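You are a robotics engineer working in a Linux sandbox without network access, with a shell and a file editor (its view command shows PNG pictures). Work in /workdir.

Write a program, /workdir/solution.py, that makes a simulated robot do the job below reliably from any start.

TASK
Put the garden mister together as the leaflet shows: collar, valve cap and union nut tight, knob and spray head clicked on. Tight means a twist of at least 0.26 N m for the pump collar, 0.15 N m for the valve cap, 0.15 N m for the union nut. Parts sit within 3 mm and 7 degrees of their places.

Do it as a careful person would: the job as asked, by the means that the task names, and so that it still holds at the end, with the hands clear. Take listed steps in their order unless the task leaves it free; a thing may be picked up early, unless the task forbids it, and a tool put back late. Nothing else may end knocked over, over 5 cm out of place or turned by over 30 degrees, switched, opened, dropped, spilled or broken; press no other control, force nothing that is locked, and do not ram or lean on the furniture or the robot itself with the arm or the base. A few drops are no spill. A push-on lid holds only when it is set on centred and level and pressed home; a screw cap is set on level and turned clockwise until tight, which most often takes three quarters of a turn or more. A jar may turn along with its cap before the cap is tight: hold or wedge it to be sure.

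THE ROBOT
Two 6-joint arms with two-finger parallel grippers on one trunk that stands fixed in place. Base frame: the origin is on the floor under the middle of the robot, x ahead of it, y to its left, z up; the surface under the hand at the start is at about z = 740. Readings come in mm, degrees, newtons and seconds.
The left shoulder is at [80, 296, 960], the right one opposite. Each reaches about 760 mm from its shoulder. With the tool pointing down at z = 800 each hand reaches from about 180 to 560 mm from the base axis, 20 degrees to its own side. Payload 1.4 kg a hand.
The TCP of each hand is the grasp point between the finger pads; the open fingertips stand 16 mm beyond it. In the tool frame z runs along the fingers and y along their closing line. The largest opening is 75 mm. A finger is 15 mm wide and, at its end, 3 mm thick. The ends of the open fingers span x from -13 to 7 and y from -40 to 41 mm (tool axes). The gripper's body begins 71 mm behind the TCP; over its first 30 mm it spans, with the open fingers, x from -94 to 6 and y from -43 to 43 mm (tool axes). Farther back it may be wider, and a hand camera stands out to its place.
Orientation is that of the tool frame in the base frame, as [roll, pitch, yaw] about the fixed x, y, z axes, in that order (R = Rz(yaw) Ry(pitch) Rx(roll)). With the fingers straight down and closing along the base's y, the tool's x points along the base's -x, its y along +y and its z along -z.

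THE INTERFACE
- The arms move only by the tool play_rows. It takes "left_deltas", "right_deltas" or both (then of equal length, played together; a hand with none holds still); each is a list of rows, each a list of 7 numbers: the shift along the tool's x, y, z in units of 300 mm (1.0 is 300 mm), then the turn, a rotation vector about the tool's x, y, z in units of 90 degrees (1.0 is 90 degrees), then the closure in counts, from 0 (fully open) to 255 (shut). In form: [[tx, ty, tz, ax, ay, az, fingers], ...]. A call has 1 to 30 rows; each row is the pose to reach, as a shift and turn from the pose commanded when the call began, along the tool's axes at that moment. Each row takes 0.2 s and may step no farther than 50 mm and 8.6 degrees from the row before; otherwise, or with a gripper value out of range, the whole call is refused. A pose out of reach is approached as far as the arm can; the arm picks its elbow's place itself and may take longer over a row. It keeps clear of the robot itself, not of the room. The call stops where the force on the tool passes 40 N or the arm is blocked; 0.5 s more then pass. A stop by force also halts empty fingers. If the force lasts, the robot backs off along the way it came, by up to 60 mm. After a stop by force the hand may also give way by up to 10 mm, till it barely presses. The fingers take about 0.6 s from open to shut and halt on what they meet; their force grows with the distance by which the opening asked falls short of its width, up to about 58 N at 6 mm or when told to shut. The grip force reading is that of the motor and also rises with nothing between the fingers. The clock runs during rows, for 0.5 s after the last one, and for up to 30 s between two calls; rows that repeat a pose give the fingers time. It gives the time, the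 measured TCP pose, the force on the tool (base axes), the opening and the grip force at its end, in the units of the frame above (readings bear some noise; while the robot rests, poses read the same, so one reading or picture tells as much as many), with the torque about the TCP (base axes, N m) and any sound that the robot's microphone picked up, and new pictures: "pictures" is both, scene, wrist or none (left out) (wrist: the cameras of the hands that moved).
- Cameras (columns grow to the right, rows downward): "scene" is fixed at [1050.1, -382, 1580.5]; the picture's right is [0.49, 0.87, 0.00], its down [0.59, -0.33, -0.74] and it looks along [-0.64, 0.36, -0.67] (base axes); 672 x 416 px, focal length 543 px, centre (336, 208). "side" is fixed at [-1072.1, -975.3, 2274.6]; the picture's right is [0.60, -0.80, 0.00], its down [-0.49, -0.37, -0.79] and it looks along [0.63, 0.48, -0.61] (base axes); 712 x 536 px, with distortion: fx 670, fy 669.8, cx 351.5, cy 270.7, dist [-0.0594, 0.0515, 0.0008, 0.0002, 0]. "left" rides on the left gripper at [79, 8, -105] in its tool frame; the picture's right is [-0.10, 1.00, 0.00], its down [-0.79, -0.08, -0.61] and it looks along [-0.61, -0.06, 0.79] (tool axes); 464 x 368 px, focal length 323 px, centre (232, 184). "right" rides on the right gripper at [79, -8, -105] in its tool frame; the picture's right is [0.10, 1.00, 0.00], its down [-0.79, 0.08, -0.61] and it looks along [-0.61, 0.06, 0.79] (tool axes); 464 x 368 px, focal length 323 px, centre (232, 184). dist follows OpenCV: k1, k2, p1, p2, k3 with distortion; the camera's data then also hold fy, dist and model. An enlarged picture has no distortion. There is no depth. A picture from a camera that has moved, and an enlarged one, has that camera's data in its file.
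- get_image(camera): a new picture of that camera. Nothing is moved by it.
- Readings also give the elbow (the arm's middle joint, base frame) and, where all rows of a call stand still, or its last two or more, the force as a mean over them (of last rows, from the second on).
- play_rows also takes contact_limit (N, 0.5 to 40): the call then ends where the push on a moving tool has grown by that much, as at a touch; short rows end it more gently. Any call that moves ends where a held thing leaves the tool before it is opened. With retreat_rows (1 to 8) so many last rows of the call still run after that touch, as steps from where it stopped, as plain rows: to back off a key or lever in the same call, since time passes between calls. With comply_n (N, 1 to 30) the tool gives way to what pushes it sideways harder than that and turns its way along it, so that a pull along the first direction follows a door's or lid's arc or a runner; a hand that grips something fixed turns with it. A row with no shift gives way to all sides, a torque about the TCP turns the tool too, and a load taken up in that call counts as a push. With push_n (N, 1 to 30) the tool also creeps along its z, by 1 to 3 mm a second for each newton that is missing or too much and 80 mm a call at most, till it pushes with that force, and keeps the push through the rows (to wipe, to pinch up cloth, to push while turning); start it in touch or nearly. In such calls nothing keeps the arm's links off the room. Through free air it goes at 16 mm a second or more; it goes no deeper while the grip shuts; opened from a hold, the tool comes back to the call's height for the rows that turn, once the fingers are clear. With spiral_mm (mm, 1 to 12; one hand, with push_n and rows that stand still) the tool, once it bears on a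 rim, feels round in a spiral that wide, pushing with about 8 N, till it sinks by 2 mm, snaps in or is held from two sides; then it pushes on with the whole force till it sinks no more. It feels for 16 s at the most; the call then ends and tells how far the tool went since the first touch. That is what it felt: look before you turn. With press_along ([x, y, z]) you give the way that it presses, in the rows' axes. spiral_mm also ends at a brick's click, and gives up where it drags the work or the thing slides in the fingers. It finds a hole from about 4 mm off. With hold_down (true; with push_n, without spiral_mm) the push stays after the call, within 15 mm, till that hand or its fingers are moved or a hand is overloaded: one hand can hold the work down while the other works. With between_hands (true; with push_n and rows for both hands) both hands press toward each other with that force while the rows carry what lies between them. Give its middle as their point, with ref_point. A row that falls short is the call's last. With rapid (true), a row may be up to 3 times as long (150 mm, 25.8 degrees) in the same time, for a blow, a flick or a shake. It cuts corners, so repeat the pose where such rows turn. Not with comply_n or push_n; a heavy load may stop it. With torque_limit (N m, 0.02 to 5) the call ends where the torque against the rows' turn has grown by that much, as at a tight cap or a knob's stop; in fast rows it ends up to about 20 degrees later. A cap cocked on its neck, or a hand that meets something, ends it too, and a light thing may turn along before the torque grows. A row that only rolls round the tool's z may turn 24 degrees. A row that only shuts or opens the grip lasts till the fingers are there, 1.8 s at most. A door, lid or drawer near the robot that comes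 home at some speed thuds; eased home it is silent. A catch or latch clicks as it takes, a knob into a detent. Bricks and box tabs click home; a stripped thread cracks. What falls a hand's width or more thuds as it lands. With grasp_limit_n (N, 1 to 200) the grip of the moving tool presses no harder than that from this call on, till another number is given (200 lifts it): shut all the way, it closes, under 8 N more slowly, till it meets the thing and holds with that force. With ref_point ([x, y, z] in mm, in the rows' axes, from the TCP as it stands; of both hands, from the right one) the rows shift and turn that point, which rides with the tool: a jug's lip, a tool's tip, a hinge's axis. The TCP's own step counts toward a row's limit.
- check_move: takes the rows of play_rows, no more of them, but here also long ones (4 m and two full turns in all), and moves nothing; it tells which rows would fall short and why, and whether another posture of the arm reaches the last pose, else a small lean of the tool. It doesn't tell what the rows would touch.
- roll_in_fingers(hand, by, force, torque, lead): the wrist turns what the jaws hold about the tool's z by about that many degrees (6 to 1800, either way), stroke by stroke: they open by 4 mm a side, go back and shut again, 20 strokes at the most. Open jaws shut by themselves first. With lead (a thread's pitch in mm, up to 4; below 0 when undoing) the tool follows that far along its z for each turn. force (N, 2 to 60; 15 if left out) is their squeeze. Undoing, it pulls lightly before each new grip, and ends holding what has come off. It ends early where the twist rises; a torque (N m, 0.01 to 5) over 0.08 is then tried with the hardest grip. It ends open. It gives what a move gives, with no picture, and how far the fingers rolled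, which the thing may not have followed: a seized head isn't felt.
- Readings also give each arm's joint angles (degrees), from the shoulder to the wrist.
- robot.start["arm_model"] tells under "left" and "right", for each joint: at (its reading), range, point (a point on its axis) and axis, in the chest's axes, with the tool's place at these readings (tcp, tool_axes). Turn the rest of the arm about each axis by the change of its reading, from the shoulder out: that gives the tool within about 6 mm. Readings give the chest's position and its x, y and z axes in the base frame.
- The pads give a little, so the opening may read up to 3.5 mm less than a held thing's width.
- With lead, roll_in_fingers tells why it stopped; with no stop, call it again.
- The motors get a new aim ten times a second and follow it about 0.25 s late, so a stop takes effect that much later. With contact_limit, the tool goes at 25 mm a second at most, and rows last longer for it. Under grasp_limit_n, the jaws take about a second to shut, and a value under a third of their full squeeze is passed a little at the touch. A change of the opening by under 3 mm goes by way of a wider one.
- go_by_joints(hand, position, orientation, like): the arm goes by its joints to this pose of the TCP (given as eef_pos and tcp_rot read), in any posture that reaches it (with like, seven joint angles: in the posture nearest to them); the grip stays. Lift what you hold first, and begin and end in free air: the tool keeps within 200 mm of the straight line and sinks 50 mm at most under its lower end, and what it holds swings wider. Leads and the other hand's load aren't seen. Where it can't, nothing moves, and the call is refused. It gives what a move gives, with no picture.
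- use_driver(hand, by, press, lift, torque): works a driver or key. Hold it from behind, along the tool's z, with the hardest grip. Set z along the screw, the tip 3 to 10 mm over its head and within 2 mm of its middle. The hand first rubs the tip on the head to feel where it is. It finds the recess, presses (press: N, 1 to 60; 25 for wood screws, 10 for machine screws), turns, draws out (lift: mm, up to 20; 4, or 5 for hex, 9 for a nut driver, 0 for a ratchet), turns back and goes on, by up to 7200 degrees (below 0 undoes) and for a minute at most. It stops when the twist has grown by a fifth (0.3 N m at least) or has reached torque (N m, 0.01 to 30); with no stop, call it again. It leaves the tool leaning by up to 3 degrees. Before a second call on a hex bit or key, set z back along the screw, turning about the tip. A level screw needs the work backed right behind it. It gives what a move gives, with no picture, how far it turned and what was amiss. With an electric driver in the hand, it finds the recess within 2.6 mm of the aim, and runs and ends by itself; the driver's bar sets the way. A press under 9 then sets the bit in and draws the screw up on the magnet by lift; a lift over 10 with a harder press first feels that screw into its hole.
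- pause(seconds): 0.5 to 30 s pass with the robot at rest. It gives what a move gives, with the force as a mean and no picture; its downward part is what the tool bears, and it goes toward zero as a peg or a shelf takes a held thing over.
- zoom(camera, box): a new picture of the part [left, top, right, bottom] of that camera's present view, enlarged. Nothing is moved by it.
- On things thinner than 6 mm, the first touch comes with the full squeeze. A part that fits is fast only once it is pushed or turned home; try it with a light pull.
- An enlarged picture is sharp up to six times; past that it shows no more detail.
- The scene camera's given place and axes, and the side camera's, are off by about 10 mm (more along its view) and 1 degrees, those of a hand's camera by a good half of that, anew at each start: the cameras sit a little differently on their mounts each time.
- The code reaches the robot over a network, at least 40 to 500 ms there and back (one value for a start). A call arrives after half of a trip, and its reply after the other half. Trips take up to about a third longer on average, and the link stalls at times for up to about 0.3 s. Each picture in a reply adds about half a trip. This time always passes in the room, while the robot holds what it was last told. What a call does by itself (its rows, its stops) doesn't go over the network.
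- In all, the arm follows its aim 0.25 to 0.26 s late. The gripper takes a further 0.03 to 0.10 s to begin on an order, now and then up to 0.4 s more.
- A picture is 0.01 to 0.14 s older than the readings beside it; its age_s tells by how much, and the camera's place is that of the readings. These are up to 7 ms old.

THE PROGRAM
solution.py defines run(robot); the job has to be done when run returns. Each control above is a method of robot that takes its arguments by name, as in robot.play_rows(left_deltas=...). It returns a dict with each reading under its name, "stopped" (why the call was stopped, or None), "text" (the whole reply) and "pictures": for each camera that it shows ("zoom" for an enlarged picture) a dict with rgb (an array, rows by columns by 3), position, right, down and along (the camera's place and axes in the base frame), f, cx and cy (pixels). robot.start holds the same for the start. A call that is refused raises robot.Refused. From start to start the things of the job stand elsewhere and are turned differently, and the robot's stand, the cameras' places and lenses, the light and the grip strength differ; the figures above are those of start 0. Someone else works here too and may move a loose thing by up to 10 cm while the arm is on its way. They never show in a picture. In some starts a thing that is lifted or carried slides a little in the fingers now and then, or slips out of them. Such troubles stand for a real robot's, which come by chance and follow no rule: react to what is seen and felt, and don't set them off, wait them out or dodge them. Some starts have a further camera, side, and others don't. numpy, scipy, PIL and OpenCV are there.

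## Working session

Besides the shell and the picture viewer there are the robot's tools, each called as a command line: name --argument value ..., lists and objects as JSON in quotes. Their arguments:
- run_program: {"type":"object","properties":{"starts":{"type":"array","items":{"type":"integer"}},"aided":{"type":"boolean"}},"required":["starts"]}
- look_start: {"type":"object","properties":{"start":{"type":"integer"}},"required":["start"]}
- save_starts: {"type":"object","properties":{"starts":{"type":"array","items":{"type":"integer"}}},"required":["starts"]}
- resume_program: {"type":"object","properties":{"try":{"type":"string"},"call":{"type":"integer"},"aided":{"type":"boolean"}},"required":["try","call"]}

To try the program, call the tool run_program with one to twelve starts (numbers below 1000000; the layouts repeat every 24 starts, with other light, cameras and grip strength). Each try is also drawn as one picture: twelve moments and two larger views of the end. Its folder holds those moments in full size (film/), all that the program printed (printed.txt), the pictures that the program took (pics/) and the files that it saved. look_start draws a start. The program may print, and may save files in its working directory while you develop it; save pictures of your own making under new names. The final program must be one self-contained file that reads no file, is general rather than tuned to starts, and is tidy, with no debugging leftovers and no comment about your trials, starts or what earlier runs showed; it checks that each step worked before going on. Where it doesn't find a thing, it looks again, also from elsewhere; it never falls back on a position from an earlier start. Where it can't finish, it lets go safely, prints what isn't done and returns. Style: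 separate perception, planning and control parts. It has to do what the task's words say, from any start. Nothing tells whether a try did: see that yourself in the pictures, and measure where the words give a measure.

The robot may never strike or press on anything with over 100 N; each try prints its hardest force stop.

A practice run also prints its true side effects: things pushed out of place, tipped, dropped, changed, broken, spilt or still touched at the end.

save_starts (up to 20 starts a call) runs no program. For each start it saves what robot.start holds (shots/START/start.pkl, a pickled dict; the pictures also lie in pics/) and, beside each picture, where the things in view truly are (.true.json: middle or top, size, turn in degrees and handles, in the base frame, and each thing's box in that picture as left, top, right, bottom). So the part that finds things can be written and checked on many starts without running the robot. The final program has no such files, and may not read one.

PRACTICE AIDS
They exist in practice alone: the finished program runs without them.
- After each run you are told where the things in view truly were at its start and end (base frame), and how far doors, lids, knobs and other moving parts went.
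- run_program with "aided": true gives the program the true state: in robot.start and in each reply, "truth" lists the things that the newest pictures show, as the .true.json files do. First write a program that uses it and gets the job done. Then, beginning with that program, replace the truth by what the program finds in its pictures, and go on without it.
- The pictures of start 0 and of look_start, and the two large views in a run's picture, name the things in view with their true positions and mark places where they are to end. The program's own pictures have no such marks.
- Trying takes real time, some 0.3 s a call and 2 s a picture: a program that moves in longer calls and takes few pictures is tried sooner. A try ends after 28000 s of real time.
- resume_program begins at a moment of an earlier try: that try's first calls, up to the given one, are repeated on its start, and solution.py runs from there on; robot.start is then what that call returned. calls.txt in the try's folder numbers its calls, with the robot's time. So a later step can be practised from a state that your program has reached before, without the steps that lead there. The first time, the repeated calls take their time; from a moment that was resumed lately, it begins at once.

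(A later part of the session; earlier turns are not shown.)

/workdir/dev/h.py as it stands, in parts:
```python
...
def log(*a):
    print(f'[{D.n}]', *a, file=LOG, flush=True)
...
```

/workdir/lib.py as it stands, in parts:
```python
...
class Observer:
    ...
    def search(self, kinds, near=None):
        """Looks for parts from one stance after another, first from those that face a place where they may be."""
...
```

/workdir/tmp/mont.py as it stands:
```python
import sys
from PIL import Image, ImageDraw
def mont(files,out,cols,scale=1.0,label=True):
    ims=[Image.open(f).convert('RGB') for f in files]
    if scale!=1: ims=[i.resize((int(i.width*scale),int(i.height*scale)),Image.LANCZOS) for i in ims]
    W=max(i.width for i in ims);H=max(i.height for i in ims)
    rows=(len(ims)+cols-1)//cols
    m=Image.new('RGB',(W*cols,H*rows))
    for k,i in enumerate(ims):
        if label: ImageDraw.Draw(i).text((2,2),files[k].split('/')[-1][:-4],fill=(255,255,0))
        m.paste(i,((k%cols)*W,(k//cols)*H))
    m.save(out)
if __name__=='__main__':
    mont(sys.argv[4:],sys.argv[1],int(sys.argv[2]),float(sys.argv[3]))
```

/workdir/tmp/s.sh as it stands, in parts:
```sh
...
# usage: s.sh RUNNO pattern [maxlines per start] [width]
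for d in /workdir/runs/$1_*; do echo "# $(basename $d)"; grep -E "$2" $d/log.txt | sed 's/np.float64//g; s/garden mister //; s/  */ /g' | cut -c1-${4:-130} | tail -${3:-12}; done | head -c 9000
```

run_program --starts '[1,10,0,6]' --aided true

```text
start 1: the program ran to its end; ended at 1622 s after 810 calls; force stops 0; side effects: none; picture: runs/032_start1/film.png
truly, at the start (base frame, mm): garden mister tank middle [585.0, -3.0, 811.0], turned -78.0 degrees; neck seal middle [373.0, 171.0, 744.0], turned -173.0 degrees; pump barrel middle [426.0, 275.0, 794.0], turned -87.0 degrees; pump plunger middle [396.0, 104.0, 808.0], turned 147.0 degrees; guide bush middle [612.0, 498.0, 752.0], turned -20.0 degrees; valve pin middle [433.0, -66.0, 759.0], turned -114.0 degrees; valve spring middle [445.0, -171.0, 754.0], turned 118.0 degrees; dip tube middle [635.0, -220.0, 802.0], turned -90.0 degrees; riser pipe middle [451.0, 122.0, 777.0], turned -14.0 degrees; pump collar middle [407.0, 435.0, 759.0], turned -46.0 degrees; pump knob middle [490.0, 190.0, 755.0], turned -111.0 degrees; valve cap middle [379.0, 13.0, 751.0], turned 139.0 degrees; union nut middle [528.0, -482.0, 753.0], turned -30.0 degrees; spray head middle [803.0, -273.0, 755.0], turned -150.0 degrees; parts tray middle [535.0, -290.0, 757.0], turned -90.0 degrees; parts tray middle [535.0, 340.0, 746.0], turned -90.0 degrees
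truly, at the end (base frame, mm): garden mister tank middle [596.0, 1.0, 811.0], turned -80.0 degrees; neck seal middle [601.0, -24.0, 882.0], turned 141.0 degrees; pump barrel middle [601.0, -24.0, 845.0], turned -92.0 degrees; pump plunger middle [602.0, -23.0, 867.0], turned 122.0 degrees; guide bush middle [601.0, -23.0, 899.0], turned -91.0 degrees; valve spring middle [613.0, -91.0, 873.0], turned 21.0 degrees; dip tube middle [589.0, 43.0, 824.0], turned -79.0 degrees; riser pipe middle [589.0, 43.0, 914.0], turned -81.0 degrees; pump collar middle [601.0, -24.0, 894.0], turned -168.0 degrees; pump knob middle [602.0, -23.0, 933.0], turned -145.0 degrees; valve cap middle [613.0, -91.0, 881.0], turned 117.0 degrees; union nut middle [589.0, 43.0, 883.0], turned 15.0 degrees; spray head middle [576.0, 41.0, 951.0], turned -85.0 degrees; parts tray middle [535.0, 340.0, 746.0], turned -90.0 degrees; parts tray middle [535.0, -290.0, 757.0], turned -90.0 degrees
Trouble: the dip tube and the tank do not show as expected.
Trouble: the right arm was stopped on its way.
The mister is put together.

start 10: the program ran to its end; ended at 548 s after 343 calls; force stops 0; side effects: mister dip tube on the floor; picture: runs/032_start10/film.png
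truly, at the start (base frame, mm): garden mister tank middle [479.0, 29.0, 811.0], turned 155.0 degrees; neck seal middle [531.0, 433.0, 748.0], turned -101.0 degrees; pump barrel middle [628.0, 397.0, 794.0], turned -81.0 degrees; pump plunger middle [658.0, 77.0, 808.0], turned -132.0 degrees; guide bush middle [554.0, 363.0, 756.0], turned -75.0 degrees; valve pin middle [514.0, -130.0, 759.0], turned -147.0 degrees; valve spring middle [373.0, -137.0, 750.0], turned -29.0 degrees; dip tube middle [615.0, -229.0, 802.0], turned -88.0 degrees; riser pipe middle [457.0, -117.0, 777.0], turned 57.0 degrees; pump collar middle [491.0, 277.0, 759.0], turned 77.0 degrees; pump knob middle [785.0, 340.0, 755.0], turned 69.0 degrees; valve cap middle [663.0, -321.0, 755.0], turned 76.0 degrees; union nut middle [373.0, -220.0, 757.0], turned 35.0 degrees; spray head middle [554.0, -225.0, 759.0], turned -7.0 degrees; parts tray middle [523.0, 365.0, 746.0], turned -92.0 degrees; parts tray middle [518.0, -303.0, 757.0], turned -88.0 degrees
truly, at the end (base frame, mm): garden mister tank middle [478.0, 28.0, 811.0], turned 155.0 degrees; neck seal middle [531.0, 433.0, 748.0], turned -101.0 degrees; pump barrel middle [628.0, 397.0, 794.0], turned -81.0 degrees; pump plunger middle [658.0, 77.0, 808.0], turned -132.0 degrees; guide bush middle [554.0, 363.0, 756.0], turned -75.0 degrees; valve pin middle [392.0, 68.0, 875.0], turned -113.0 degrees; valve spring middle [392.0, 67.0, 873.0], turned -2.0 degrees; dip tube middle [345.0, 598.0, 7.0], turned -168.0 degrees; riser pipe middle [457.0, -117.0, 777.0], turned 57.0 degrees; pump collar middle [491.0, 277.0, 759.0], turned 77.0 degrees; pump knob middle [785.0, 340.0, 755.0], turned 69.0 degrees; valve cap middle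 [392.0, 68.0, 881.0], turned 97.0 degrees; union nut middle [373.0, -220.0, 757.0], turned 35.0 degrees; spray head middle [554.0, -225.0, 759.0], turned -7.0 degrees; parts tray middle [523.0, 365.0, 746.0], turned -92.0 degrees
Trouble: the dip tube and the tank do not show as expected.
Trouble: the dip tube and the tank do not show as expected.
Trouble: the dip tube and the tank do not show as expected.
Trouble: the dip tube and the tank do not show as expected.
Trouble: the left arm was stopped on its way.
Trouble: the left arm was stopped on its way.
Trouble: the left arm was stopped on its way.
Giving up: the dip tube could not be fitted.
The arms could not be cleared away: the dip tube is not where it was.
Not done: dip tube, riser pipe, union nut, neck seal, pump barrel, pump plunger, guide bush, pump collar, spray head, pump knob.

start 0: the program ran to its end; ended at 1336 s after 681 calls; force stops 2, the hardest at 42 N; side effects: none; picture: runs/032_start0/film.png
truly, at the start (base frame, mm): garden mister tank middle [437.0, 165.0, 811.0], turned 14.0 degrees; neck seal middle [398.0, 380.0, 748.0], turned -152.0 degrees; pump barrel middle [611.0, 451.0, 794.0], turned -40.0 degrees; pump plunger middle [537.0, 342.0, 811.0], turned -30.0 degrees; guide bush middle [649.0, 89.0, 752.0], turned -76.0 degrees; valve pin middle [339.0, -218.0, 763.0], turned -21.0 degrees; valve spring middle [337.0, -287.0, 754.0], turned -162.0 degrees; dip tube middle [575.0, -157.0, 802.0], turned -88.0 degrees; riser pipe middle [519.0, -6.0, 777.0], turned -99.0 degrees; pump collar middle [368.0, 455.0, 759.0], turned -85.0 degrees; pump knob middle [404.0, 289.0, 759.0], turned -97.0 degrees; valve cap middle [364.0, 27.0, 751.0], turned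 -81.0 degrees; union nut middle [506.0, -314.0, 757.0], turned 148.0 degrees; spray head middle [460.0, -218.0, 759.0], turned 119.0 degrees; parts tray middle [477.0, 408.0, 746.0], turned -85.0 degrees; parts tray middle [478.0, -231.0, 757.0], turned -88.0 degrees
truly, at the end (base frame, mm): garden mister tank middle [431.0, 160.0, 811.0], turned 13.0 degrees; neck seal middle [456.0, 166.0, 882.0], turned 156.0 degrees; pump barrel middle [457.0, 166.0, 845.0], turned -52.0 degrees; pump plunger middle [457.0, 166.0, 867.0], turned -60.0 degrees; guide bush middle [457.0, 166.0, 899.0], turned -139.0 degrees; valve pin middle [522.0, 181.0, 875.0], turned 19.0 degrees; valve spring middle [522.0, 181.0, 873.0], turned 36.0 degrees; dip tube middle [390.0, 151.0, 824.0], turned -65.0 degrees; riser pipe middle [390.0, 151.0, 914.0], turned -103.0 degrees; pump collar middle [456.0, 166.0, 894.0], turned -136.0 degrees; pump knob middle [457.0, 166.0, 933.0], turned -39.0 degrees; valve cap middle [522.0, 181.0, 881.0], turned -47.0 degrees; union nut middle [390.0, 151.0, 883.0], turned -176.0 degrees; spray head middle [393.0, 139.0, 952.0], turned 14.0 degrees; parts tray middle [477.0, 408.0, 746.0], turned -85.0 degrees; parts tray middle [478.0, -231.0, 757.0], turned -88.0 degrees
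Trouble: the dip tube and the tank do not show as expected.
Trouble: the spray head is not where it was.
Trouble: the spray head does not sit in its place.
The mister is put together.

start 6: the program ran to its end; ended at 454 s after 266 calls; force stops 0; side effects: mister union on the floor; picture: runs/032_start6/film.png
truly, at the start (base frame, mm): garden mister tank middle [568.0, 52.0, 811.0], turned -91.0 degrees; neck seal middle [458.0, 197.0, 744.0], turned -87.0 degrees; pump barrel middle [701.0, 366.0, 794.0], turned -76.0 degrees; pump plunger middle [673.0, -65.0, 808.0], turned -170.0 degrees; guide bush middle [445.0, 342.0, 756.0], turned -72.0 degrees; valve pin middle [582.0, -349.0, 763.0], turned 21.0 degrees; valve spring middle [404.0, -256.0, 750.0], turned 108.0 degrees; dip tube middle [685.0, -170.0, 802.0], turned -90.0 degrees; riser pipe middle [433.0, -354.0, 781.0], turned 1.0 degrees; pump collar middle [499.0, 509.0, 759.0], turned 46.0 degrees; pump knob middle [510.0, 317.0, 759.0], turned 49.0 degrees; valve cap middle [446.0, -272.0, 755.0], turned 2.0 degrees; union nut middle [480.0, -349.0, 757.0], turned 131.0 degrees; spray head middle [446.0, -172.0, 759.0], turned -135.0 degrees; parts tray middle [585.0, -240.0, 757.0], turned -90.0 degrees; parts tray middle [573.0, 414.0, 746.0], turned -93.0 degrees
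truly, at the end (base frame, mm): garden mister tank middle [569.0, 53.0, 811.0], turned -90.0 degrees; neck seal middle [458.0, 197.0, 744.0], turned -87.0 degrees; pump barrel middle [701.0, 366.0, 794.0], turned -76.0 degrees; pump plunger middle [673.0, -65.0, 808.0], turned -170.0 degrees; guide bush middle [445.0, 342.0, 756.0], turned -72.0 degrees; valve pin middle [568.0, -41.0, 875.0], turned 12.0 degrees; valve spring middle [569.0, -41.0, 873.0], turned 158.0 degrees; dip tube middle [569.0, 96.0, 825.0], turned -58.0 degrees; riser pipe middle [569.0, 96.0, 914.0], turned 11.0 degrees; pump collar middle [499.0, 509.0, 759.0], turned 46.0 degrees; pump knob middle [510.0, 317.0, 759.0], turned 49.0 degrees; valve cap middle [568.0, -41.0, 881.0], turned 42.0 degrees; union nut middle [349.0, -68.0, 13.0], turned -139.0 degrees; spray head middle [446.0, -172.0, 759.0], turned -135.0 degrees; parts tray middle [573.0, 414.0, 746.0], turned -93.0 degrees
Trouble: the union nut is not where it was.
Trouble: there is no way to bring the union nut to the mister.
Trouble: there is no way to bring the union nut to the mister.
Trouble: there is no way to bring the union nut to the mister.
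Trouble: there is no way to bring the union nut to the mister.
Trouble: there is no way to bring the union nut to the mister.
Trouble: there is no way to bring the union nut to the mister.
Giving up: the union nut could not be fitted.
Not done: union nut, neck seal, pump barrel, pump plunger, guide bush, pump collar, spray head, pump knob.
```

```bash
cd /workdir; for s in 10 6; do echo "## $s"; awk '/===== dip tube/{f=1} /===== union/{g=1} ('$s'==10&&f)||('$s'==6&&g)' runs/032_start$s/log.txt | sed 's/np.float64//g; s/garden mister //; s/  */ /g' | cut -c1-210 | grep -v "inspect.*tank" | head -$((s==10?42:16)); done
```

```text
## 10
[164] ===== dip tube ('right', 40, 0, -2.1, True)
[166] inspect right dip tube [ 615.3 -236.2 744. ] 0.70/0.8 [0.8 2.6 1.8]
[168] inspect right dip tube [ 615.6 -233.7 745.8] 0.71/0.8 [-0.3 0.7 0.1]
[173] grip right 17.4 {'grasp_limit_n': 25} 23.1 [-0.4 -0.2 -0.8]
[175] load dip tube 0.70/0.6 0.68/0.6 [ 0.2 0.1 -0.5] [ 0.2 -1.2 -0.2] w 17.1 true ([616.0, -228.0, 847.0], [788.0, 905.0], -87.0, 1)
[178] load dip tube 0.77/0.6 0.73/0.6 [ 0.3 0.1 -0.1] [-0. 0.2 0. ] w 17.1 true ([512.0, 13.0, 954.0], [895.0, 1013.0], -72.0, 1)
[179] align None right none 0.75/0.6 [0. 0. 0. 0. 0. 0.] [0. 0. 0. 0. 0. 0.] [-0.5 -0.1 0. -0. 0.1 0. ]
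[180] align None left 0.61/0.4 0.76/0.8 [-2.4 -2.3 -1.2 0. 0.1 -0. ] [-1.5 0.5 -0.8 0.2 0.1 -0.5] [-1.5 -0.2 -0.2 -0.1 0.6 0. ]
[185] align 878.8 left 0.63/0.3 0.61/0.2 [-1.6 -1.2 -2.3 0.1 -0.1 -0.3] [-1.8 -1.3 -1.6 0.2 0.1 -0.4] [-1.6 -0.2 -0.8 -0.1 0.9 0.2]
[190] align 878.8 left 0.69/0.3 0.58/0.2 [-3.2 -0.3 -2.7 0.1 0.1 -0. ] [-1.9 -1.4 -1.7 0.2 0. -0.4] [-0.9 -0.1 -0.8 -0. 0.4 -0. ]
[193] align 878.8 left 0.69/0.3 0.63/0.2 [-3.2 -0.2 -2.9 0.1 0.1 0. ] [-1.9 -1.4 -1.7 0.2 0. -0.4] [-0.9 -0.1 -0.8 -0. 0.4 -0. ]
[197] feel sink 129 short 4.1 F [-2. -1.5 -0.9] M [0.01, -0.01, 0.0] w 17.1 g 22.4
[203] align 878.8 left 0.70/0.3 0.48/0.1 [-5.8 0.5 -2.3 0.2 0.5 -0.5] [-2.1 -2.1 -1.9 0.2 -0.2 -0.2] [-0.1 -0. -0.5 0. -0.3 -0. ]
[207] align 878.8 left 0.72/0.3 0.55/0.2 [-6. -0.4 -2.4 0.1 0.5 0.2] [-2.1 -1.8 -1.7 0.2 -0.2 -0.4] [-0.1 -0. -0.4 0. -0.3 0.1]
[212] align 878.8 left 0.70/0.3 0.51/0.2 [-4.6 -2. -2.4 0.1 0.3 0.2] [-2.1 -1.4 -1.5 0.3 -0.1 -0.5] [-0.9 -0.2 -0.4 -0.1 0.1 -0. ]
[215] align 878.8 left 0.70/0.3 0.58/0.2 [-4.1 -1.7 -2.6 0.1 0.3 0.1] [-2. -1.4 -1.6 0.2 -0.1 -0.5] [-1.1 -0.2 -0.5 -0.1 0.3 -0.1]
[219] feel sink 129 short 5.7 F [1.6 0.8 5.1] M [-0.02, 0.06, 0.04] w 17.1 g 22.9
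[223] align 878.8 left 0.72/0.3 0.20/0.2 [-2.9 -3. -1.5 0. 0. -0. ] [-2.1 -1.4 -1.6 0.3 0. -0.6] [-1.6 -0.2 -0.2 -0.1 0.6 0. ]
[223] TROUBLE the dip tube and the tank do not show as expected ([514.0, 13.0, 938.0], [879.0, 998.0], -71.0, 5)
[228] load dip tube 0.61/0.6 0.62/0.6 [-0. -0.3 0.4] [0.1 4.4 0.1] w 17.1 true ([514.0, 13.0, 953.0], [894.0, 1012.0], -71.0, 5)
[232] load dip tube 0.64/0.6 0.65/0.6 [-0.9 0. 2.2] [-0. 2.7 0. ] w 17.1 true ([511.0, 17.0, 949.0], [890.0, 1008.0], -71.0, 2)
[233] align None right none 0.66/0.6 [0. 0. 0. 0. 0. 0.] [0. 0. 0. 0. 0. 0.] [ 0.4 0. 0. 0. -0.1 -0. ]
[234] align None left 0.63/0.4 0.72/0.8 [-1.6 1.1 -1.9 0.1 -0.2 -0. ] [-1.7 1.9 -1.9 0.1 0.3 -0.2] [ 2. 0.2 -0.6 0.1 -0.8 -0. ]
[236] align 878.8 left 0.69/0.3 0.58/0.2 [-3.3 2.2 -3.6 0.1 -0.1 0.6] [-1.9 1.1 -2.3 0.2 0.2 -0.3] [ 2.4 0.3 -0.4 0.1 -1.4 0.1]
[241] align 878.8 left 0.73/0.3 0.65/0.1 [-3.2 2.1 -3.6 0.1 -0.1 0.3] [-2. 1.2 -2.4 0.2 0.2 -0.3] [ 2.2 0.2 -0.4 0.1 -1.3 0.2]
[246] align 878.8 left 0.73/0.3 0.65/0.1 [-2.4 1.6 -3.2 0.1 -0.2 0.4] [-2. 1.2 -2.4 0.2 0.2 -0.3] [ 2. 0.2 -0.6 0.1 -1. 0.1]
[251] align 878.8 left 0.71/0.3 0.68/0.1 [-2.9 1.7 -3.3 0.1 -0.1 0.8] [-1.9 1.3 -2.4 0.2 0.2 -0.4] [ 2.1 0.2 -0.3 0.1 -1.2 0.1]
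[255] feel sink 129 short 3.6 F [1.4 1. 3.1] M [-0.02, 0.05, 0.0] w 17.1 g 22.5
[261] align 878.8 left 0.74/0.3 0.20/0.1 [-1.9 0.8 -2.2 0.1 -0.2 0. ] [-2. 1.1 -2.5 0.2 0.2 -0.2] [ 2. 0.2 -0.7 0.1 -0.9 -0. ]
[261] TROUBLE the dip tube and the tank do not show as expected ([510.0, 13.0, 935.0], [876.0, 994.0], -71.0, 5)
[267] load dip tube 0.56/0.6 0.54/0.6 [-0. -0.2 1.2] [0.1 7.2 0.1] w 17.1 true ([509.0, 13.0, 955.0], [896.0, 1014.0], -71.0, 4)
[270] load dip tube 0.67/0.6 0.65/0.6 [-0. 0.1 -0.9] [-0. -3.7 0. ] w 17.1 true ([512.0, 19.0, 951.0], [892.0, 1010.0], -61.0, 4)
[271] align None right none 0.70/0.6 [0. 0. 0. 0. 0. 0.] [0. 0. 0. 0. 0. 0.] [ 4. 0.3 0.2 0.2 -2.5 -0. ]
[272] align None left 0.59/0.4 0.70/0.9 [-4.4 0.7 -2.1 -0.1 0.3 0.1] [-1.4 3.1 -2.7 0.2 -0.1 -0. ] [ 1.7 0.1 -0.1 0.1 -1.4 -0. ]
[277] align 878.8 left 0.66/0.3 0.61/0.2 [-4.4 2.7 -3.5 0. 0.2 0.5] [-1.5 2.5 -3.2 0.3 -0. -0.2] [ 2.1 0.1 -0.4 0.1 -1.3 -0.1]
[282] align 878.8 left 0.73/0.3 0.60/0.2 [-3.9 2.5 -3.4 0. 0.2 0.7] [-1.6 2.5 -3.2 0.3 -0. -0.3] [ 1.8 0.1 -0.1 0.1 -1.3 -0.2]
[284] align 878.8 left 0.74/0.3 0.64/0.2 [-3.7 2.1 -3.2 -0. 0.2 0.6] [-1.6 2.5 -3.2 0.3 -0. -0.2] [ 1.7 0.1 -0. 0.1 -1.2 -0.2]
[287] align 878.8 left 0.73/0.3 0.62/0.2 [-3.1 1.6 -3.2 -0. 0.2 0.7] [-1.6 2.6 -3.2 0.4 0. -0.3] [ 1.4 0.1 0.2 0.1 -1.2 -0.2]
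[291] feel sink 129 short 4.5 F [1.5 1.8 2.7] M [-0.06, -0.01, 0.01] w 17.1 g 22.1
[297] align 878.8 left 0.74/0.3 0.18/0.2 [-4.6 0.4 -2.4 -0.1 0.3 0.1] [-1.6 2.5 -3.3 0.4 -0. -0.2] [ 1.6 0.1 -0.2 0.1 -1.4 -0. ]
[297] TROUBLE the dip tube and the tank do not show as expected ([513.0, 16.0, 940.0], [881.0, 999.0], -61.0, 3)
[303] load dip tube 0.70/0.6 0.69/0.6 [ 0.5 0.2 -1.1] [ 0. 0.3 -0.1] w 17.1 true ([513.0, 16.0, 953.0], [894.0, 1012.0], -61.0, 3)
## 6
[236] ===== union nut ('right', 0, 0, -0.0, False)
[238] inspect right union nut [ 477.1 -346.5 743.8] 0.66/1.0 [0.3 1.1 1. ]
[240] inspect right union nut [ 477.4 -345.4 744.8] 0.65/1.0 [ 0.2 -0.4 -0.3]
[245] grip right 28.2 {'grasp_limit_n': 25} 26.5 [ 1.9 -0.4 -0.1]
[247] load union nut 0.63/0.8 0.64/0.8 [0.6 0.6 0. ] [ 0.3 0.1 -0. ] w 28.2 true ([479.0, -349.0, 784.0], [772.0, 797.0], 131.0, 0)
[249] load union nut 0.56/0.8 0.57/0.8 [-0.3 -0.8 -0.1] [ 0. 0.1 -0. ] w 28.2 true ([345.0, -64.0, 781.0], [768.0, 794.0], -139.0, 0)
[253] !! None ['heard: thud']
[255] inspect right union nut [340. -60. 740.] 0.07/1.0 REJECT
[256] inspect right union nut [340. -60. 740.] 0.10/1.0 REJECT
[257] TROUBLE the union nut is not where it was ([349.0, -68.0, 13.0], [0.0, 25.0], -139.0, 0)
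[264] inspect right union nut [647.6 -78.4 742. ] 0.48/1.0 [ 8.8 6.3 -5.2]
[264] ===== union nut None
[264] TROUBLE there is no way to bring the union nut to the mister ([349.0, -68.0, 13.0], [0.0, 25.0], -139.0, 0)
[264] ===== union nut None
[264] TROUBLE there is no way to bring the union nut to the mister ([349.0, -68.0, 13.0], [0.0, 25.0], -139.0, 0)
[264] ===== union nut None
```

```bash
cd /workdir; f(){ sed 's/np.float64//g; s/garden mister //; s/  */ /g' | cut -c1-${1:-200}; }; echo "## 10"; awk -F'[][]' '$2>=303' runs/032_start10/log.txt | grep -v align | f 250 | head -24; for s in 1 0; do echo "## $s"; grep -E "=====|TROUBLE|!!|MOVED|CLICK|truth|press" runs/032_start$s/log.txt | f 190 | grep -v "===== \(valve\|neck\|guide\|pump [bpc]\|union\|riser\)"; done
```

```text
## 10
[303] load dip tube 0.70/0.6 0.69/0.6 [ 0.5 0.2 -1.1] [ 0. 0.3 -0.1] w 17.1 true ([513.0, 16.0, 953.0], [894.0, 1012.0], -61.0, 3)
[307] load dip tube 0.67/0.6 0.63/0.6 [ 0.5 -0.3 -1. ] [-0.1 -0.2 0.1] w 17.1 true ([511.0, 13.0, 950.0], [891.0, 1009.0], -65.0, 3)
[315] feel sink 129 short 4.8 F [1.6 1.1 2.7] M [-0.04, 0.03, -0.01] w 17.1 g 22.8
[321] TROUBLE the dip tube and the tank do not show as expected ([512.0, 14.0, 937.0], [878.0, 996.0], -65.0, 3)
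[324] !! None ['left hand out of reach, approached as far as the arm can: row 28 (row 28: the arm would meet the other arm; short by 7.0 mm and 4.0 degrees)']
[324] TROUBLE the left arm was stopped on its way ([511.0, 13.0, 955.0], [896.0, 1014.0], -65.0, 3)
[326] !! None ['left hand out of reach, approached as far as the arm can: row 1 (row 1: the arm would meet the other arm; short by 3.0 mm and 2.0 degrees)']
[326] TROUBLE the left arm was stopped on its way ([511.0, 13.0, 955.0], [896.0, 1014.0], -65.0, 3)
[328] !! None ['left hand out of reach, approached as far as the arm can: row 2 (row 2: the arm would meet the other arm; short by 6.0 mm and 5.0 degrees)']
[328] TROUBLE the left arm was stopped on its way ([511.0, 13.0, 956.0], [897.0, 1015.0], -65.0, 3)
[328] TROUBLE the dip tube could not be fitted ([511.0, 13.0, 956.0], [897.0, 1015.0], -65.0, 3)
[331] load dip tube 0.68/0.6 0.69/0.6 [-0.1 0.1 1.6] [ 0.1 5. -0.2] w 17.1 true ([315.0, 163.0, 827.0], [768.0, 886.0], -30.0, 5)
[337] !! None ['heard: thud, thud, thud']
[338] MOVED dip tube [351.0, 462.0, 13.0] -> [345.0, 598.0, 7.0] tilt 87
[339] inspect right dip tube [320. 160. 740.] 0.12/0.7 REJECT
[340] inspect right dip tube [320. 160. 740.] 0.25/0.7 REJECT
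[342] inspect right dip tube [568.4 313.2 742. ] 0.35/1.0 REJECT
[343] inspect right dip tube [726.6 454. 742. ] 0.35/1.0 REJECT
[343] TROUBLE the dip tube is not where it was ([345.0, 598.0, 7.0], [-8.0, 22.0], -168.0, 87)
## 1
[179] ===== dip tube ('right', 50, 0, -3.2, True)
[224] TROUBLE the dip tube and the tank do not show as expected ([572.0, 33.0, 930.0], [870.0, 989.0], -63.0, 10)
[645] !! stopped in row 6 (left hand): the force on the tool changed by as much as was asked; the commanded pose now lies on the row's line, as far along as the tool got []
[661] !! stopped in row 8 (right hand): the held thing left the tool; the commanded pose is now the measured one []
[661] TROUBLE the right arm was stopped on its way ([388.0, 64.0, 755.0], [740.0, 770.0], -158.0, 0)
[697] ===== spray head ('right', 55, 49, -4.8, False)
[720] ===== spray head ('left', 45, 0, -1.5, True)
[747] truth ('spray head', ([573.0, 35.0, 960.0], [944.0, 975.0], -80.0, 2))
[748] !! None ['heard: snap']
[748] press left 8 True [-1.3 0.5 7. ] [555.9 40.5 963.1]
[749] press left 14 True [ 1.4 -0.9 15.5] [554.4 41.9 960.2]
[751] press left 20 False [-1.3 0.8 3.9] [560. 40.2 964.4]
[753] press left 26 True [-1.3 0.7 26.1] [552.1 41.9 947.5]
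[755] press left 32 True [-2.3 1.1 31.2] [549.8 41.4 944.5]
[755] CLICKED 0
[756] truth ('spray head', ([566.0, 39.0, 951.0], [936.0, 966.0], -80.0, 0))
[758] !! None ["left hand out of reach, approached as far as the arm can: row 1 (row 1: the arm can't take that pose from this posture; short by 0.0 mm and 4.0 degree"]
[761] ===== pump knob ('right', 45, 0, -1.5, True)
[796] truth ('pump knob', ([593.0, -28.0, 935.0], [920.0, 950.0], -146.0, 1))
[797] !! None ['heard: snap']
[798] press right 8 True [1. 1. 7.4] [570.3 -37.7 944.3]
[799] press right 14 True [-0.3 -0.1 14.5] [567.8 -36.8 940.7]
[801] press right 20 False [0.6 0.6 5.4] [571.6 -34.8 945.5]
[802] press right 26 True [-0.1 0.5 27.2] [564.3 -39.9 926.8]
[803] MOVED tank [589.0, -1.0, 811.0] -> [596.0, 1.0, 811.0] tilt 0
[803] MOVED neck seal [593.0, -27.0, 882.0] -> [601.0, -24.0, 882.0] tilt 0
[803] MOVED pump barrel [593.0, -28.0, 845.0] -> [601.0, -24.0, 845.0] tilt 0
[803] MOVED pump plunger [592.0, -28.0, 866.0] -> [602.0, -23.0, 866.0] tilt 0
[803] MOVED guide bush [592.0, -28.0, 899.0] -> [601.0, -23.0, 899.0] tilt 0
[803] MOVED valve pin [603.0, -94.0, 875.0] -> [613.0, -91.0, 875.0] tilt 0
[803] MOVED valve spring [604.0, -94.0, 873.0] -> [613.0, -91.0, 873.0] tilt 0
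[803] MOVED dip tube [583.0, 40.0, 824.0] -> [589.0, 43.0, 824.0] tilt 0
[803] MOVED riser pipe [582.0, 40.0, 914.0] -> [588.0, 42.0, 914.0] tilt 2
[803] MOVED pump collar [593.0, -27.0, 894.0] -> [601.0, -24.0, 894.0] tilt 0
[803] MOVED valve cap [603.0, -94.0, 881.0] -> [613.0, -91.0, 881.0] tilt 0
[803] MOVED union nut [583.0, 40.0, 883.0] -> [589.0, 43.0, 883.0] tilt 0
[803] !! stopped in row 5 (right hand): the arm was blocked; the commanded pose is now the measured one ['stops so far: 1']
[803] press right 32 False [-2.1 -0.4 6. ] [578.6 -30.9 942.8]
[803] CLICKED 0
[804] truth ('pump knob', ([601.0, -23.0, 933.0], [918.0, 948.0], -145.0, 0))
## 0
[200] ===== dip tube ('right', 45, 0, -2.8, True)
[232] TROUBLE the dip tube and the tank do not show as expected ([393.0, 158.0, 932.0], [873.0, 991.0], -20.0, 2)
[439] MOVED guide bush [649.0, 89.0, 752.0] -> [648.0, 84.0, 757.0] tilt 28
[440] MOVED guide bush [648.0, 84.0, 757.0] -> [649.0, 86.0, 752.0] tilt 0
[521] ===== spray head ('right', 0, 0, -0.0, False)
[544] ===== spray head ('left', 20, 0, -0.8, True)
[546] MOVED spray head [424.0, -14.0, 755.0] -> [467.0, 22.0, 755.0] tilt 0
[550] TROUBLE the spray head is not where it was ([469.0, 24.0, 755.0], [740.0, 770.0], 37.0, 0)
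[550] ===== spray head ('left', 20, 0, -0.8, True)
[576] truth ('spray head', ([400.0, 143.0, 957.0], [942.0, 973.0], 27.0, 1))
[577] !! None ['heard: snap']
[577] press left 8 True [-0.6 0.7 6.1] [391. 159.8 965.6]
[578] press left 14 True [-0.5 0.2 12. ] [389.1 160.2 963.6]
[579] press left 20 True [ 1.6 0.4 19.5] [387.3 161.4 961.9]
[582] press left 26 True [ 0.7 -0.7 23.2] [386.2 162.9 957.8]
[584] press left 32 False [-0.5 0.4 12.1] [391.7 160. 963.7]
[584] CLICKED 0
[585] truth ('spray head', ([400.0, 144.0, 951.0], [936.0, 967.0], 27.0, 1))
[600] TROUBLE the spray head does not sit in its place ([399.0, 144.0, 952.0], [936.0, 967.0], 27.0, 1)
[600] ===== spray head ('left', 20, 0, -0.8, True)
[610] MOVED tank [435.0, 164.0, 811.0] -> [424.0, 162.0, 811.0] tilt 0
[610] MOVED neck seal [460.0, 170.0, 882.0] -> [450.0, 168.0, 882.0] tilt 0
[610] MOVED pump barrel [459.0, 171.0, 845.0] -> [450.0, 169.0, 845.0] tilt 0
[610] MOVED pump plunger [459.0, 171.0, 867.0] -> [449.0, 168.0, 867.0] tilt 0
[610] MOVED guide bush [459.0, 170.0, 899.0] -> [450.0, 169.0, 899.0] tilt 0
[610] MOVED valve pin [526.0, 186.0, 875.0] -> [516.0, 184.0, 875.0] tilt 0
[610] MOVED valve spring [526.0, 185.0, 873.0] -> [516.0, 184.0, 873.0] tilt 0
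[610] MOVED dip tube [394.0, 154.0, 825.0] -> [384.0, 152.0, 825.0] tilt 0
[610] MOVED riser pipe [395.0, 154.0, 914.0] -> [396.0, 153.0, 952.0] tilt 0
[610] MOVED pump collar [460.0, 170.0, 894.0] -> [450.0, 168.0, 894.0] tilt 0
[610] MOVED valve cap [526.0, 186.0, 881.0] -> [516.0, 184.0, 881.0] tilt 0
[610] MOVED union nut [394.0, 154.0, 883.0] -> [396.0, 153.0, 917.0] tilt 0
[617] MOVED riser pipe [396.0, 153.0, 950.0] -> [385.0, 154.0, 931.0] tilt 1
[617] MOVED union nut [396.0, 152.0, 915.0] -> [386.0, 154.0, 896.0] tilt 1
[624] MOVED riser pipe [385.0, 153.0, 933.0] -> [384.0, 153.0, 922.0] tilt 1
[624] MOVED union nut [385.0, 152.0, 898.0] -> [384.0, 153.0, 886.0] tilt 1
[625] MOVED riser pipe [384.0, 153.0, 922.0] -> [383.0, 154.0, 915.0] tilt 0
[626] truth ('spray head', ([386.0, 142.0, 953.0], [938.0, 968.0], 14.0, 0))
[628] press left 8 True [-0.6 0.9 9.5] [380.5 160.2 963.6]
[629] press left 14 True [ 1. -1. 14.5] [379.8 161.4 963.2]
[630] press left 20 True [-0.1 -0.5 18. ] [378.1 162.6 962.1]
[633] press left 26 False [-2. 1.3 13.1] [382.2 159.1 963.1]
[634] !! stopped in row 5 (left hand): the force on the tool passed its limit at 42 N (the readings are from after the stop); the commanded pose is now the measured one ['stops so far: 1, th
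[634] press left 32 False [-3.1 1.1 15.5] [385.1 158.4 962.5]
[634] CLICKED 0
[635] truth ('spray head', ([389.0, 139.0, 952.0], [936.0, 967.0], 15.0, 1))
[636] !! None ["left hand out of reach, approached as far as the arm can: row 1 (row 1: the arm can't take that pose from this posture; short by 0.0 mm and 3.0 degree", 'stops so far: 1, the
[639] ===== pump knob ('left', 30, 0, -1.1, True)
[667] truth ('pump knob', ([449.0, 169.0, 938.0], [923.0, 953.0], -38.0, 0))
[668] !! None ['heard: snap', 'stops so far: 1, the hardest at 42 N']
[669] press left 8 True [-1.3 0.1 6.8] [443.6 171.1 952.7]
[670] press left 14 True [-0.5 -0.3 11.5] [441.9 173.4 951.1]
[671] press left 20 True [ 1.8 -0.4 18.5] [439. 173.4 948.1]
[673] press left 26 False [-1.5 0.3 9. ] [445.7 170.6 952.2]
[674] MOVED tank [423.0, 162.0, 811.0] -> [431.0, 160.0, 811.0] tilt 0
[674] MOVED neck seal [449.0, 169.0, 882.0] -> [456.0, 166.0, 882.0] tilt 0
[674] MOVED pump barrel [448.0, 169.0, 845.0] -> [457.0, 166.0, 845.0] tilt 0
[674] MOVED pump plunger [449.0, 169.0, 866.0] -> [457.0, 166.0, 866.0] tilt 0
[674] MOVED guide bush [449.0, 169.0, 899.0] -> [457.0, 166.0, 899.0] tilt 0
[674] MOVED valve pin [515.0, 184.0, 875.0] -> [522.0, 181.0, 875.0] tilt 0
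[674] MOVED valve spring [515.0, 184.0, 873.0] -> [522.0, 181.0, 873.0] tilt 0
[674] MOVED dip tube [383.0, 153.0, 824.0] -> [390.0, 151.0, 824.0] tilt 0
[674] MOVED riser pipe [383.0, 152.0, 914.0] -> [389.0, 151.0, 914.0] tilt 1
[674] MOVED pump collar [449.0, 168.0, 894.0] -> [456.0, 166.0, 894.0] tilt 0
[674] MOVED valve cap [515.0, 184.0, 881.0] -> [522.0, 181.0, 881.0] tilt 0
[674] MOVED union nut [383.0, 153.0, 883.0] -> [390.0, 151.0, 883.0] tilt 0
[674] MOVED spray head [386.0, 140.0, 952.0] -> [392.0, 139.0, 952.0] tilt 1
[674] !! stopped in row 5 (left hand): the force on the tool passed its limit at 42 N (the readings are from after the stop); the commanded pose is now the measured one ['stops so far: 2, th
[674] press left 32 False [-1.5 0.8 9.4] [452.6 168. 951.5]
[674] CLICKED 0
[675] truth ('pump knob', ([457.0, 166.0, 933.0], [918.0, 948.0], -39.0, 0))
[676] !! None ["left hand out of reach, approached as far as the arm can: row 1 (row 1: the arm can't take that pose from this posture; short by 0.0 mm and 5.0 degree", 'stops so far: 2, the
```

View /workdir/runs/032_start1/film.png

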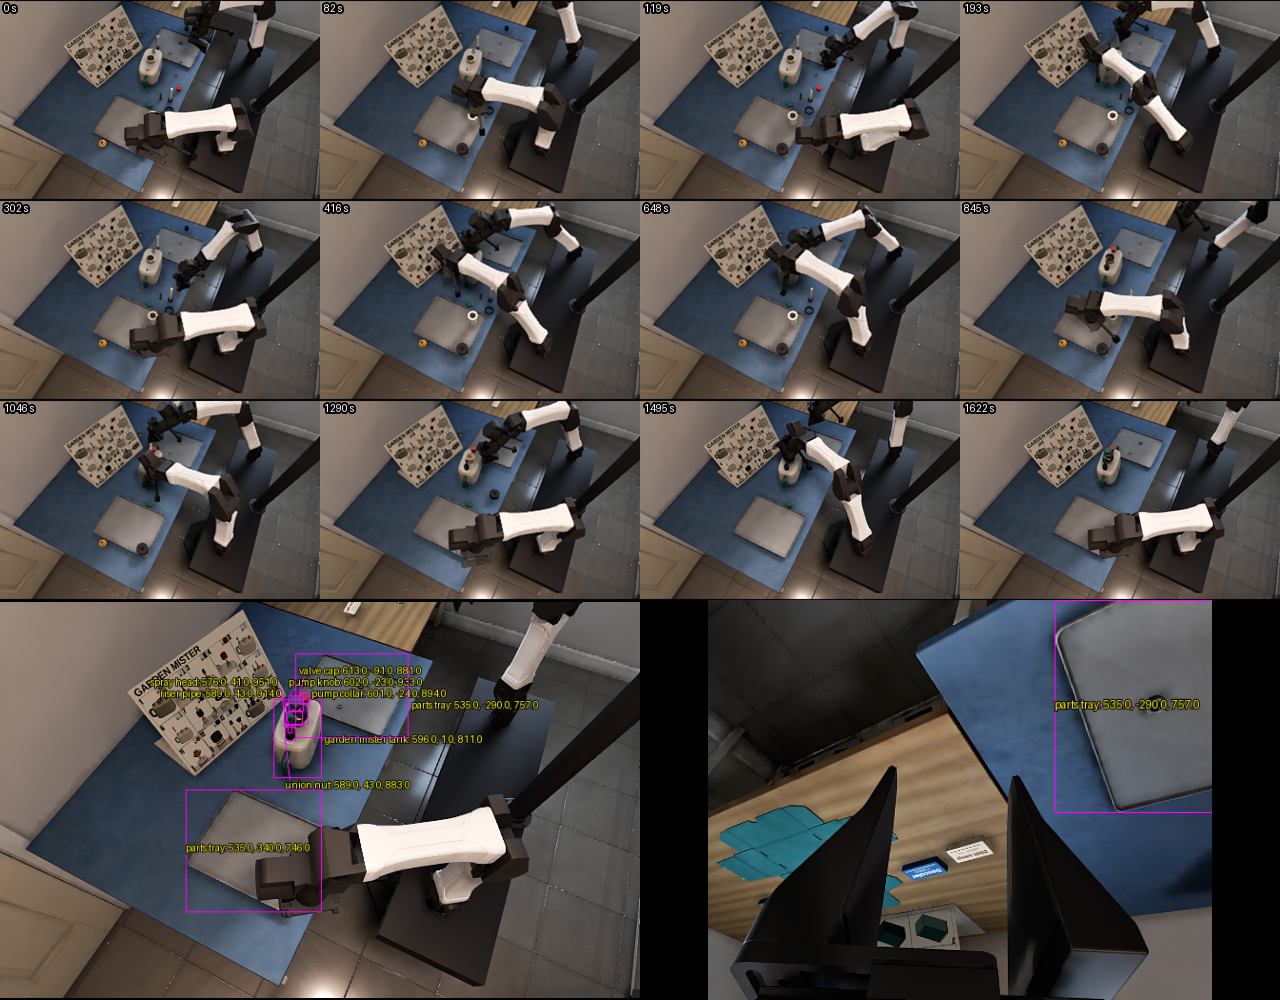

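```bash
cd /workdir; f(){ sed 's/np.float64//g; s/garden mister //; s/  */ /g' | cut -c1-${1:-200}; }; r(){ awk -F'[][]' -v a=$2 -v b=$3 '$2>=a&&$2<=b' runs/032_start$1/log.txt; }; echo "## slip"; r 1 650 672 | f 170; echo "## bush"; r 0 432 446 | f 170; echo "## head"; r 0 550 600 | grep -v "press\|tank" | f 170; sed -n '655,662p' runs/032_start1/calls.txt | cut -c1-200
```

```text
## slip
[651] inspect right pump collar [339.9 60.6 740.1] 0.75/1.0 [ 0.3 -0.1 2.5]
[653] inspect right pump collar [340.3 60.4 742.5] 0.76/1.0 [-0.3 -0.3 -0.5]
[658] grip right 57.4 {'grasp_limit_n': 30} 29.1 [-0.7 0.2 1. ]
[660] load pump collar 0.77/0.9 0.78/0.9 [0.2 0.2 0.1] [-0.8 0.3 0.6] w 57.4 true ([353.0, 61.0, 781.0], [765.0, 796.0], -152.0, 1)
[661] !! stopped in row 8 (right hand): the held thing left the tool; the commanded pose is now the measured one []
[661] TROUBLE the right arm was stopped on its way ([388.0, 64.0, 755.0], [740.0, 770.0], -158.0, 0)
[668] inspect left tank [575.5 -30.7 740. ] 0.75/0.4 [ 1.5 -0.4 0.3]
[671] inspect left pump collar [374. 63.3 742. ] 0.68/1.0 [-0.8 0.9 -0.7]
[671] ===== pump collar ('right', 45, 0, -1.5, True)
## bush
[434] inspect left guide bush [650. 90.3 740. ] 0.69/1.0 [ 1.7 -0.4 -0.6]
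[436] inspect left guide bush [651.6 90. 739.4] 0.71/1.0 [ 0. 0.9 -0.4]
[439] MOVED guide bush [649.0, 89.0, 752.0] -> [648.0, 84.0, 757.0] tilt 28
[440] MOVED guide bush [648.0, 84.0, 757.0] -> [649.0, 86.0, 752.0] tilt 0
[441] grip left 19.6 {'grasp_limit_n': 20} 16.9 [ 0.7 -0.8 0.5]
[444] load guide bush 0.68/0.8 0.69/0.8 [-1.2 -0.8 -0. ] [-0.3 -0.2 0.2] w 19.6 true ([648.0, 88.0, 778.0], [766.0, 791.0], -80.0, 1)
## head
[550] inspect left spray head [461.7 34. 742. ] 0.76/1.0 [ 1.1 -0.4 -1.7]
[550] TROUBLE the spray head is not where it was ([469.0, 24.0, 755.0], [740.0, 770.0], 37.0, 0)
[550] ===== spray head ('left', 20, 0, -0.8, True)
[552] inspect left spray head [463. 33.6 740. ] 0.75/1.0 [0.7 0.8 0.2]
[554] inspect left spray head [463.6 34.4 740.2] 0.74/1.0 [ 0.5 1.1 -0.1]
[559] grip left 20.8 {'grasp_limit_n': 40} 39.7 [0.3 0.2 0.4]
[561] load spray head 0.75/0.5 0.77/0.6 [-2. -0.1 0.9] [0.7 0. 0.4] w 20.8 true ([470.0, 27.0, 783.0], [768.0, 799.0], 46.0, 0)
[564] load spray head 0.76/0.5 0.83/0.4 [ 0. 0.2 -0.3] [-0.1 -0.3 -0.2] w 20.8 true ([399.0, 146.0, 990.0], [974.0, 1005.0], 23.0, 1)
[565] align None left 0.55/1.0 0.82/0.4 [-0.3 -0.8 -1. 0. 0. 0.1] [0. 0. 0. 0. 0. 0.] [ 0.1 0.1 -0.1 0.1 0. -4.4]
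[566] align None right 0.62/0.8 0.47/0.6 [-0.5 -0.7 -0.9 0.2 0.1 0.1] [ 1.1 -1.9 -1.1 -0.1 -0.1 1.1] [-0.1 -0. 0. -0.2 0.6 -4. ]
[571] align 955.0 left 0.55/0.3 0.80/0.5 [-0.5 -0.7 -0.9 0.2 0.1 -0. ] [ 1.1 -1.8 -1.1 -0.1 -0.1 0.8] [-0.1 0.1 0. -0.1 0.4 -4.4]
[572] align 955.0 right 0.49/0.2 0.43/0.6 [-0.4 -0.7 -0.9 0.2 0.1 0. ] [ 0.8 -2.5 -0.8 0. -0.1 1.1] [-0. 0.1 -0.1 -0.2 0.4 -4.3]
[574] feel sink 205 short 1.2 F [ 1.1 -0.3 3. ] M [0.01, 0.0, -0.01] w 20.8 g 39.5
[575] feel sink 199 short 2.9 F [-0.1 -0.2 4.9] M [0.01, 0.02, -0.01] w 20.8 g 39.1
[576] truth ('spray head', ([400.0, 143.0, 957.0], [942.0, 973.0], 27.0, 1))
[577] !! None ['heard: snap']
[584] CLICKED 0
[585] truth ('spray head', ([400.0, 144.0, 951.0], [936.0, 967.0], 27.0, 1))
[590] SEAT spray head 0.73/1.0 [ 0.5 -0.5 -0.7] true -1.0 1 (-77, 14.0)
[596] SEAT spray head 0.44/0.4 None true -1.0 1 
[600] SEAT spray head 0.82/1.0 [0. 0.1 0. ] true -1.0 1 (-77, 14.0)
[600] TROUBLE the spray head does not sit in its place ([399.0, 144.0, 952.0], [936.0, 967.0], 27.0, 1)
[600] ===== spray head ('left', 20, 0, -0.8, True)
655 1275.8 s play_rows
656 1277.4 s play_rows
657 1278.8 s play_rows
658 1281.0 s play_rows
659 1283.0 s play_rows
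660 1283.6 s zoom
661 1286.9 s play_rows
662 1290.3 s play_rows
```

```bash
cd /workdir; rm -f tmp/v.png; python3 tmp/mont.py tmp/v.png 4 0.8 runs/032_start0/ov/{0434,0436,0444,0554,0561,0564,0565,0566}_*.jpg
```

```text
(no output)
```

View /workdir/tmp/v.png

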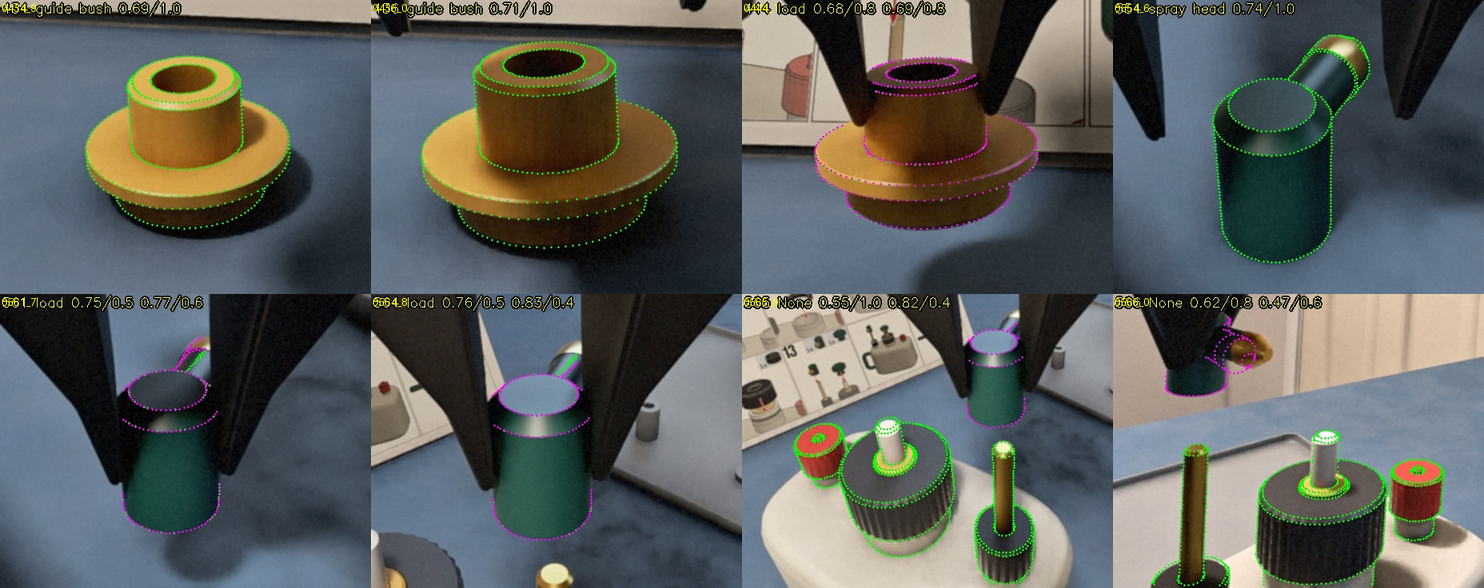

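```bash
cd /workdir
python3 - <<'E'
import glob,re,collections,numpy as np
q=collections.defaultdict(list)
for f in glob.glob('/workdir/runs/03[012]_*/log.txt'):
    for l in open(f):
        m=re.search(r'inspect \w+ ([a-z ]+) \[.*?\] ([\d.]+)/([\d.]+) (.)',l)
        if m and m[4]!='R': q[m[1]].append(float(m[2]))
for k,v in q.items(): print(k,len(v),np.percentile(v,[0,5,25,50,100]).round(2))
E
grep -n "SOCKETS\|foot_level\|\.standing\[" src/*.py | cut -c1-150
```

```text
neck seal 18 [0.43 0.51 0.59 0.72 0.84]
guide bush 18 [0.69 0.7  0.7  0.75 0.86]
pump barrel 18 [0.55 0.58 0.68 0.76 0.82]
spray head 26 [0.64 0.66 0.74 0.78 0.85]
valve cap 24 [0.63 0.66 0.68 0.72 0.84]
union nut 21 [0.48 0.63 0.69 0.74 0.86]
dip tube 22 [0.53 0.54 0.64 0.7  0.86]
pump plunger 18 [0.6  0.68 0.75 0.76 0.89]
pump knob 16 [0.68 0.68 0.72 0.76 0.86]
pump collar 24 [0.59 0.64 0.65 0.68 0.78]
riser pipe 20 [0.65 0.69 0.76 0.8  0.87]
valve pin 28 [0.71 0.72 0.74 0.77 0.83]
tank 165 [0.38 0.46 0.51 0.58 0.75]
valve spring 30 [0.34 0.38 0.44 0.52 0.61]
src/e_detect.py:9:def foot_level(kind):
src/e_detect.py:108:        view, foot_z = self.view, foot_level(kind)
src/f_scene.py:54:        self.standing[kind] = Landmark(kind, np.append(T[:3, 3], bearing(T[:3, 0]) if kind.marks else 0))
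src/f_scene.py:58:        return self.standing[TANK].pose
src/f_scene.py:84:        self.measurements.append(Measurement(self.standing[kind], sighting))
src/f_scene.py:100:        floors = np.array([self.floor(m.state) if self.trays else foot_level(m.kind) for m in marks])
src/f_scene.py:151:        centre = eye + ray * (foot_level(kind) + kind.centre[2] - eye[2]) / ray[2]
src/f_scene.py:185:        for score, T in finder.find(kind, scene.standing[kind].state, radius, 1):
src/f_scene.py:204:        scene.trays, scene.leaflet = find_furniture(finders, scene.standing[TANK].state)
src/g_room.py:8:SOCKETS = ((100, 70, 10, 31), (10, 70, 10, 11), (-20, -46, 13, 11))  # x, y, radius and height, on the tray of the dip tube
src/g_room.py:62:    for x, y, radius, height in SOCKETS:
src/i_carry.py:170:    planner, T = CarryPlanner(scene, step), scene.standing[step.kind].pose
src/l_look.py:85:            scene.socket_tray = min(scene.trays, key=lambda T: distance(T, scene.standing[TUBE].pose)[0])
src/l_look.py:105:        del self.scene.standing[kind]
src/l_look.py:191:                shift, turn = distance(scene.standing[kind].pose, seen.pose) if kind in scene.standing else (np.inf, 0)
src/l_look.py:196:                hints = left_open(hints, kind, scene.standing[kind].pose)
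src/m_skills.py:18:        link, hand, T = self.link, taking.hand, self.scene.standing[kind].pose
src/m_skills.py:42:        del scene.standing[kind]
```

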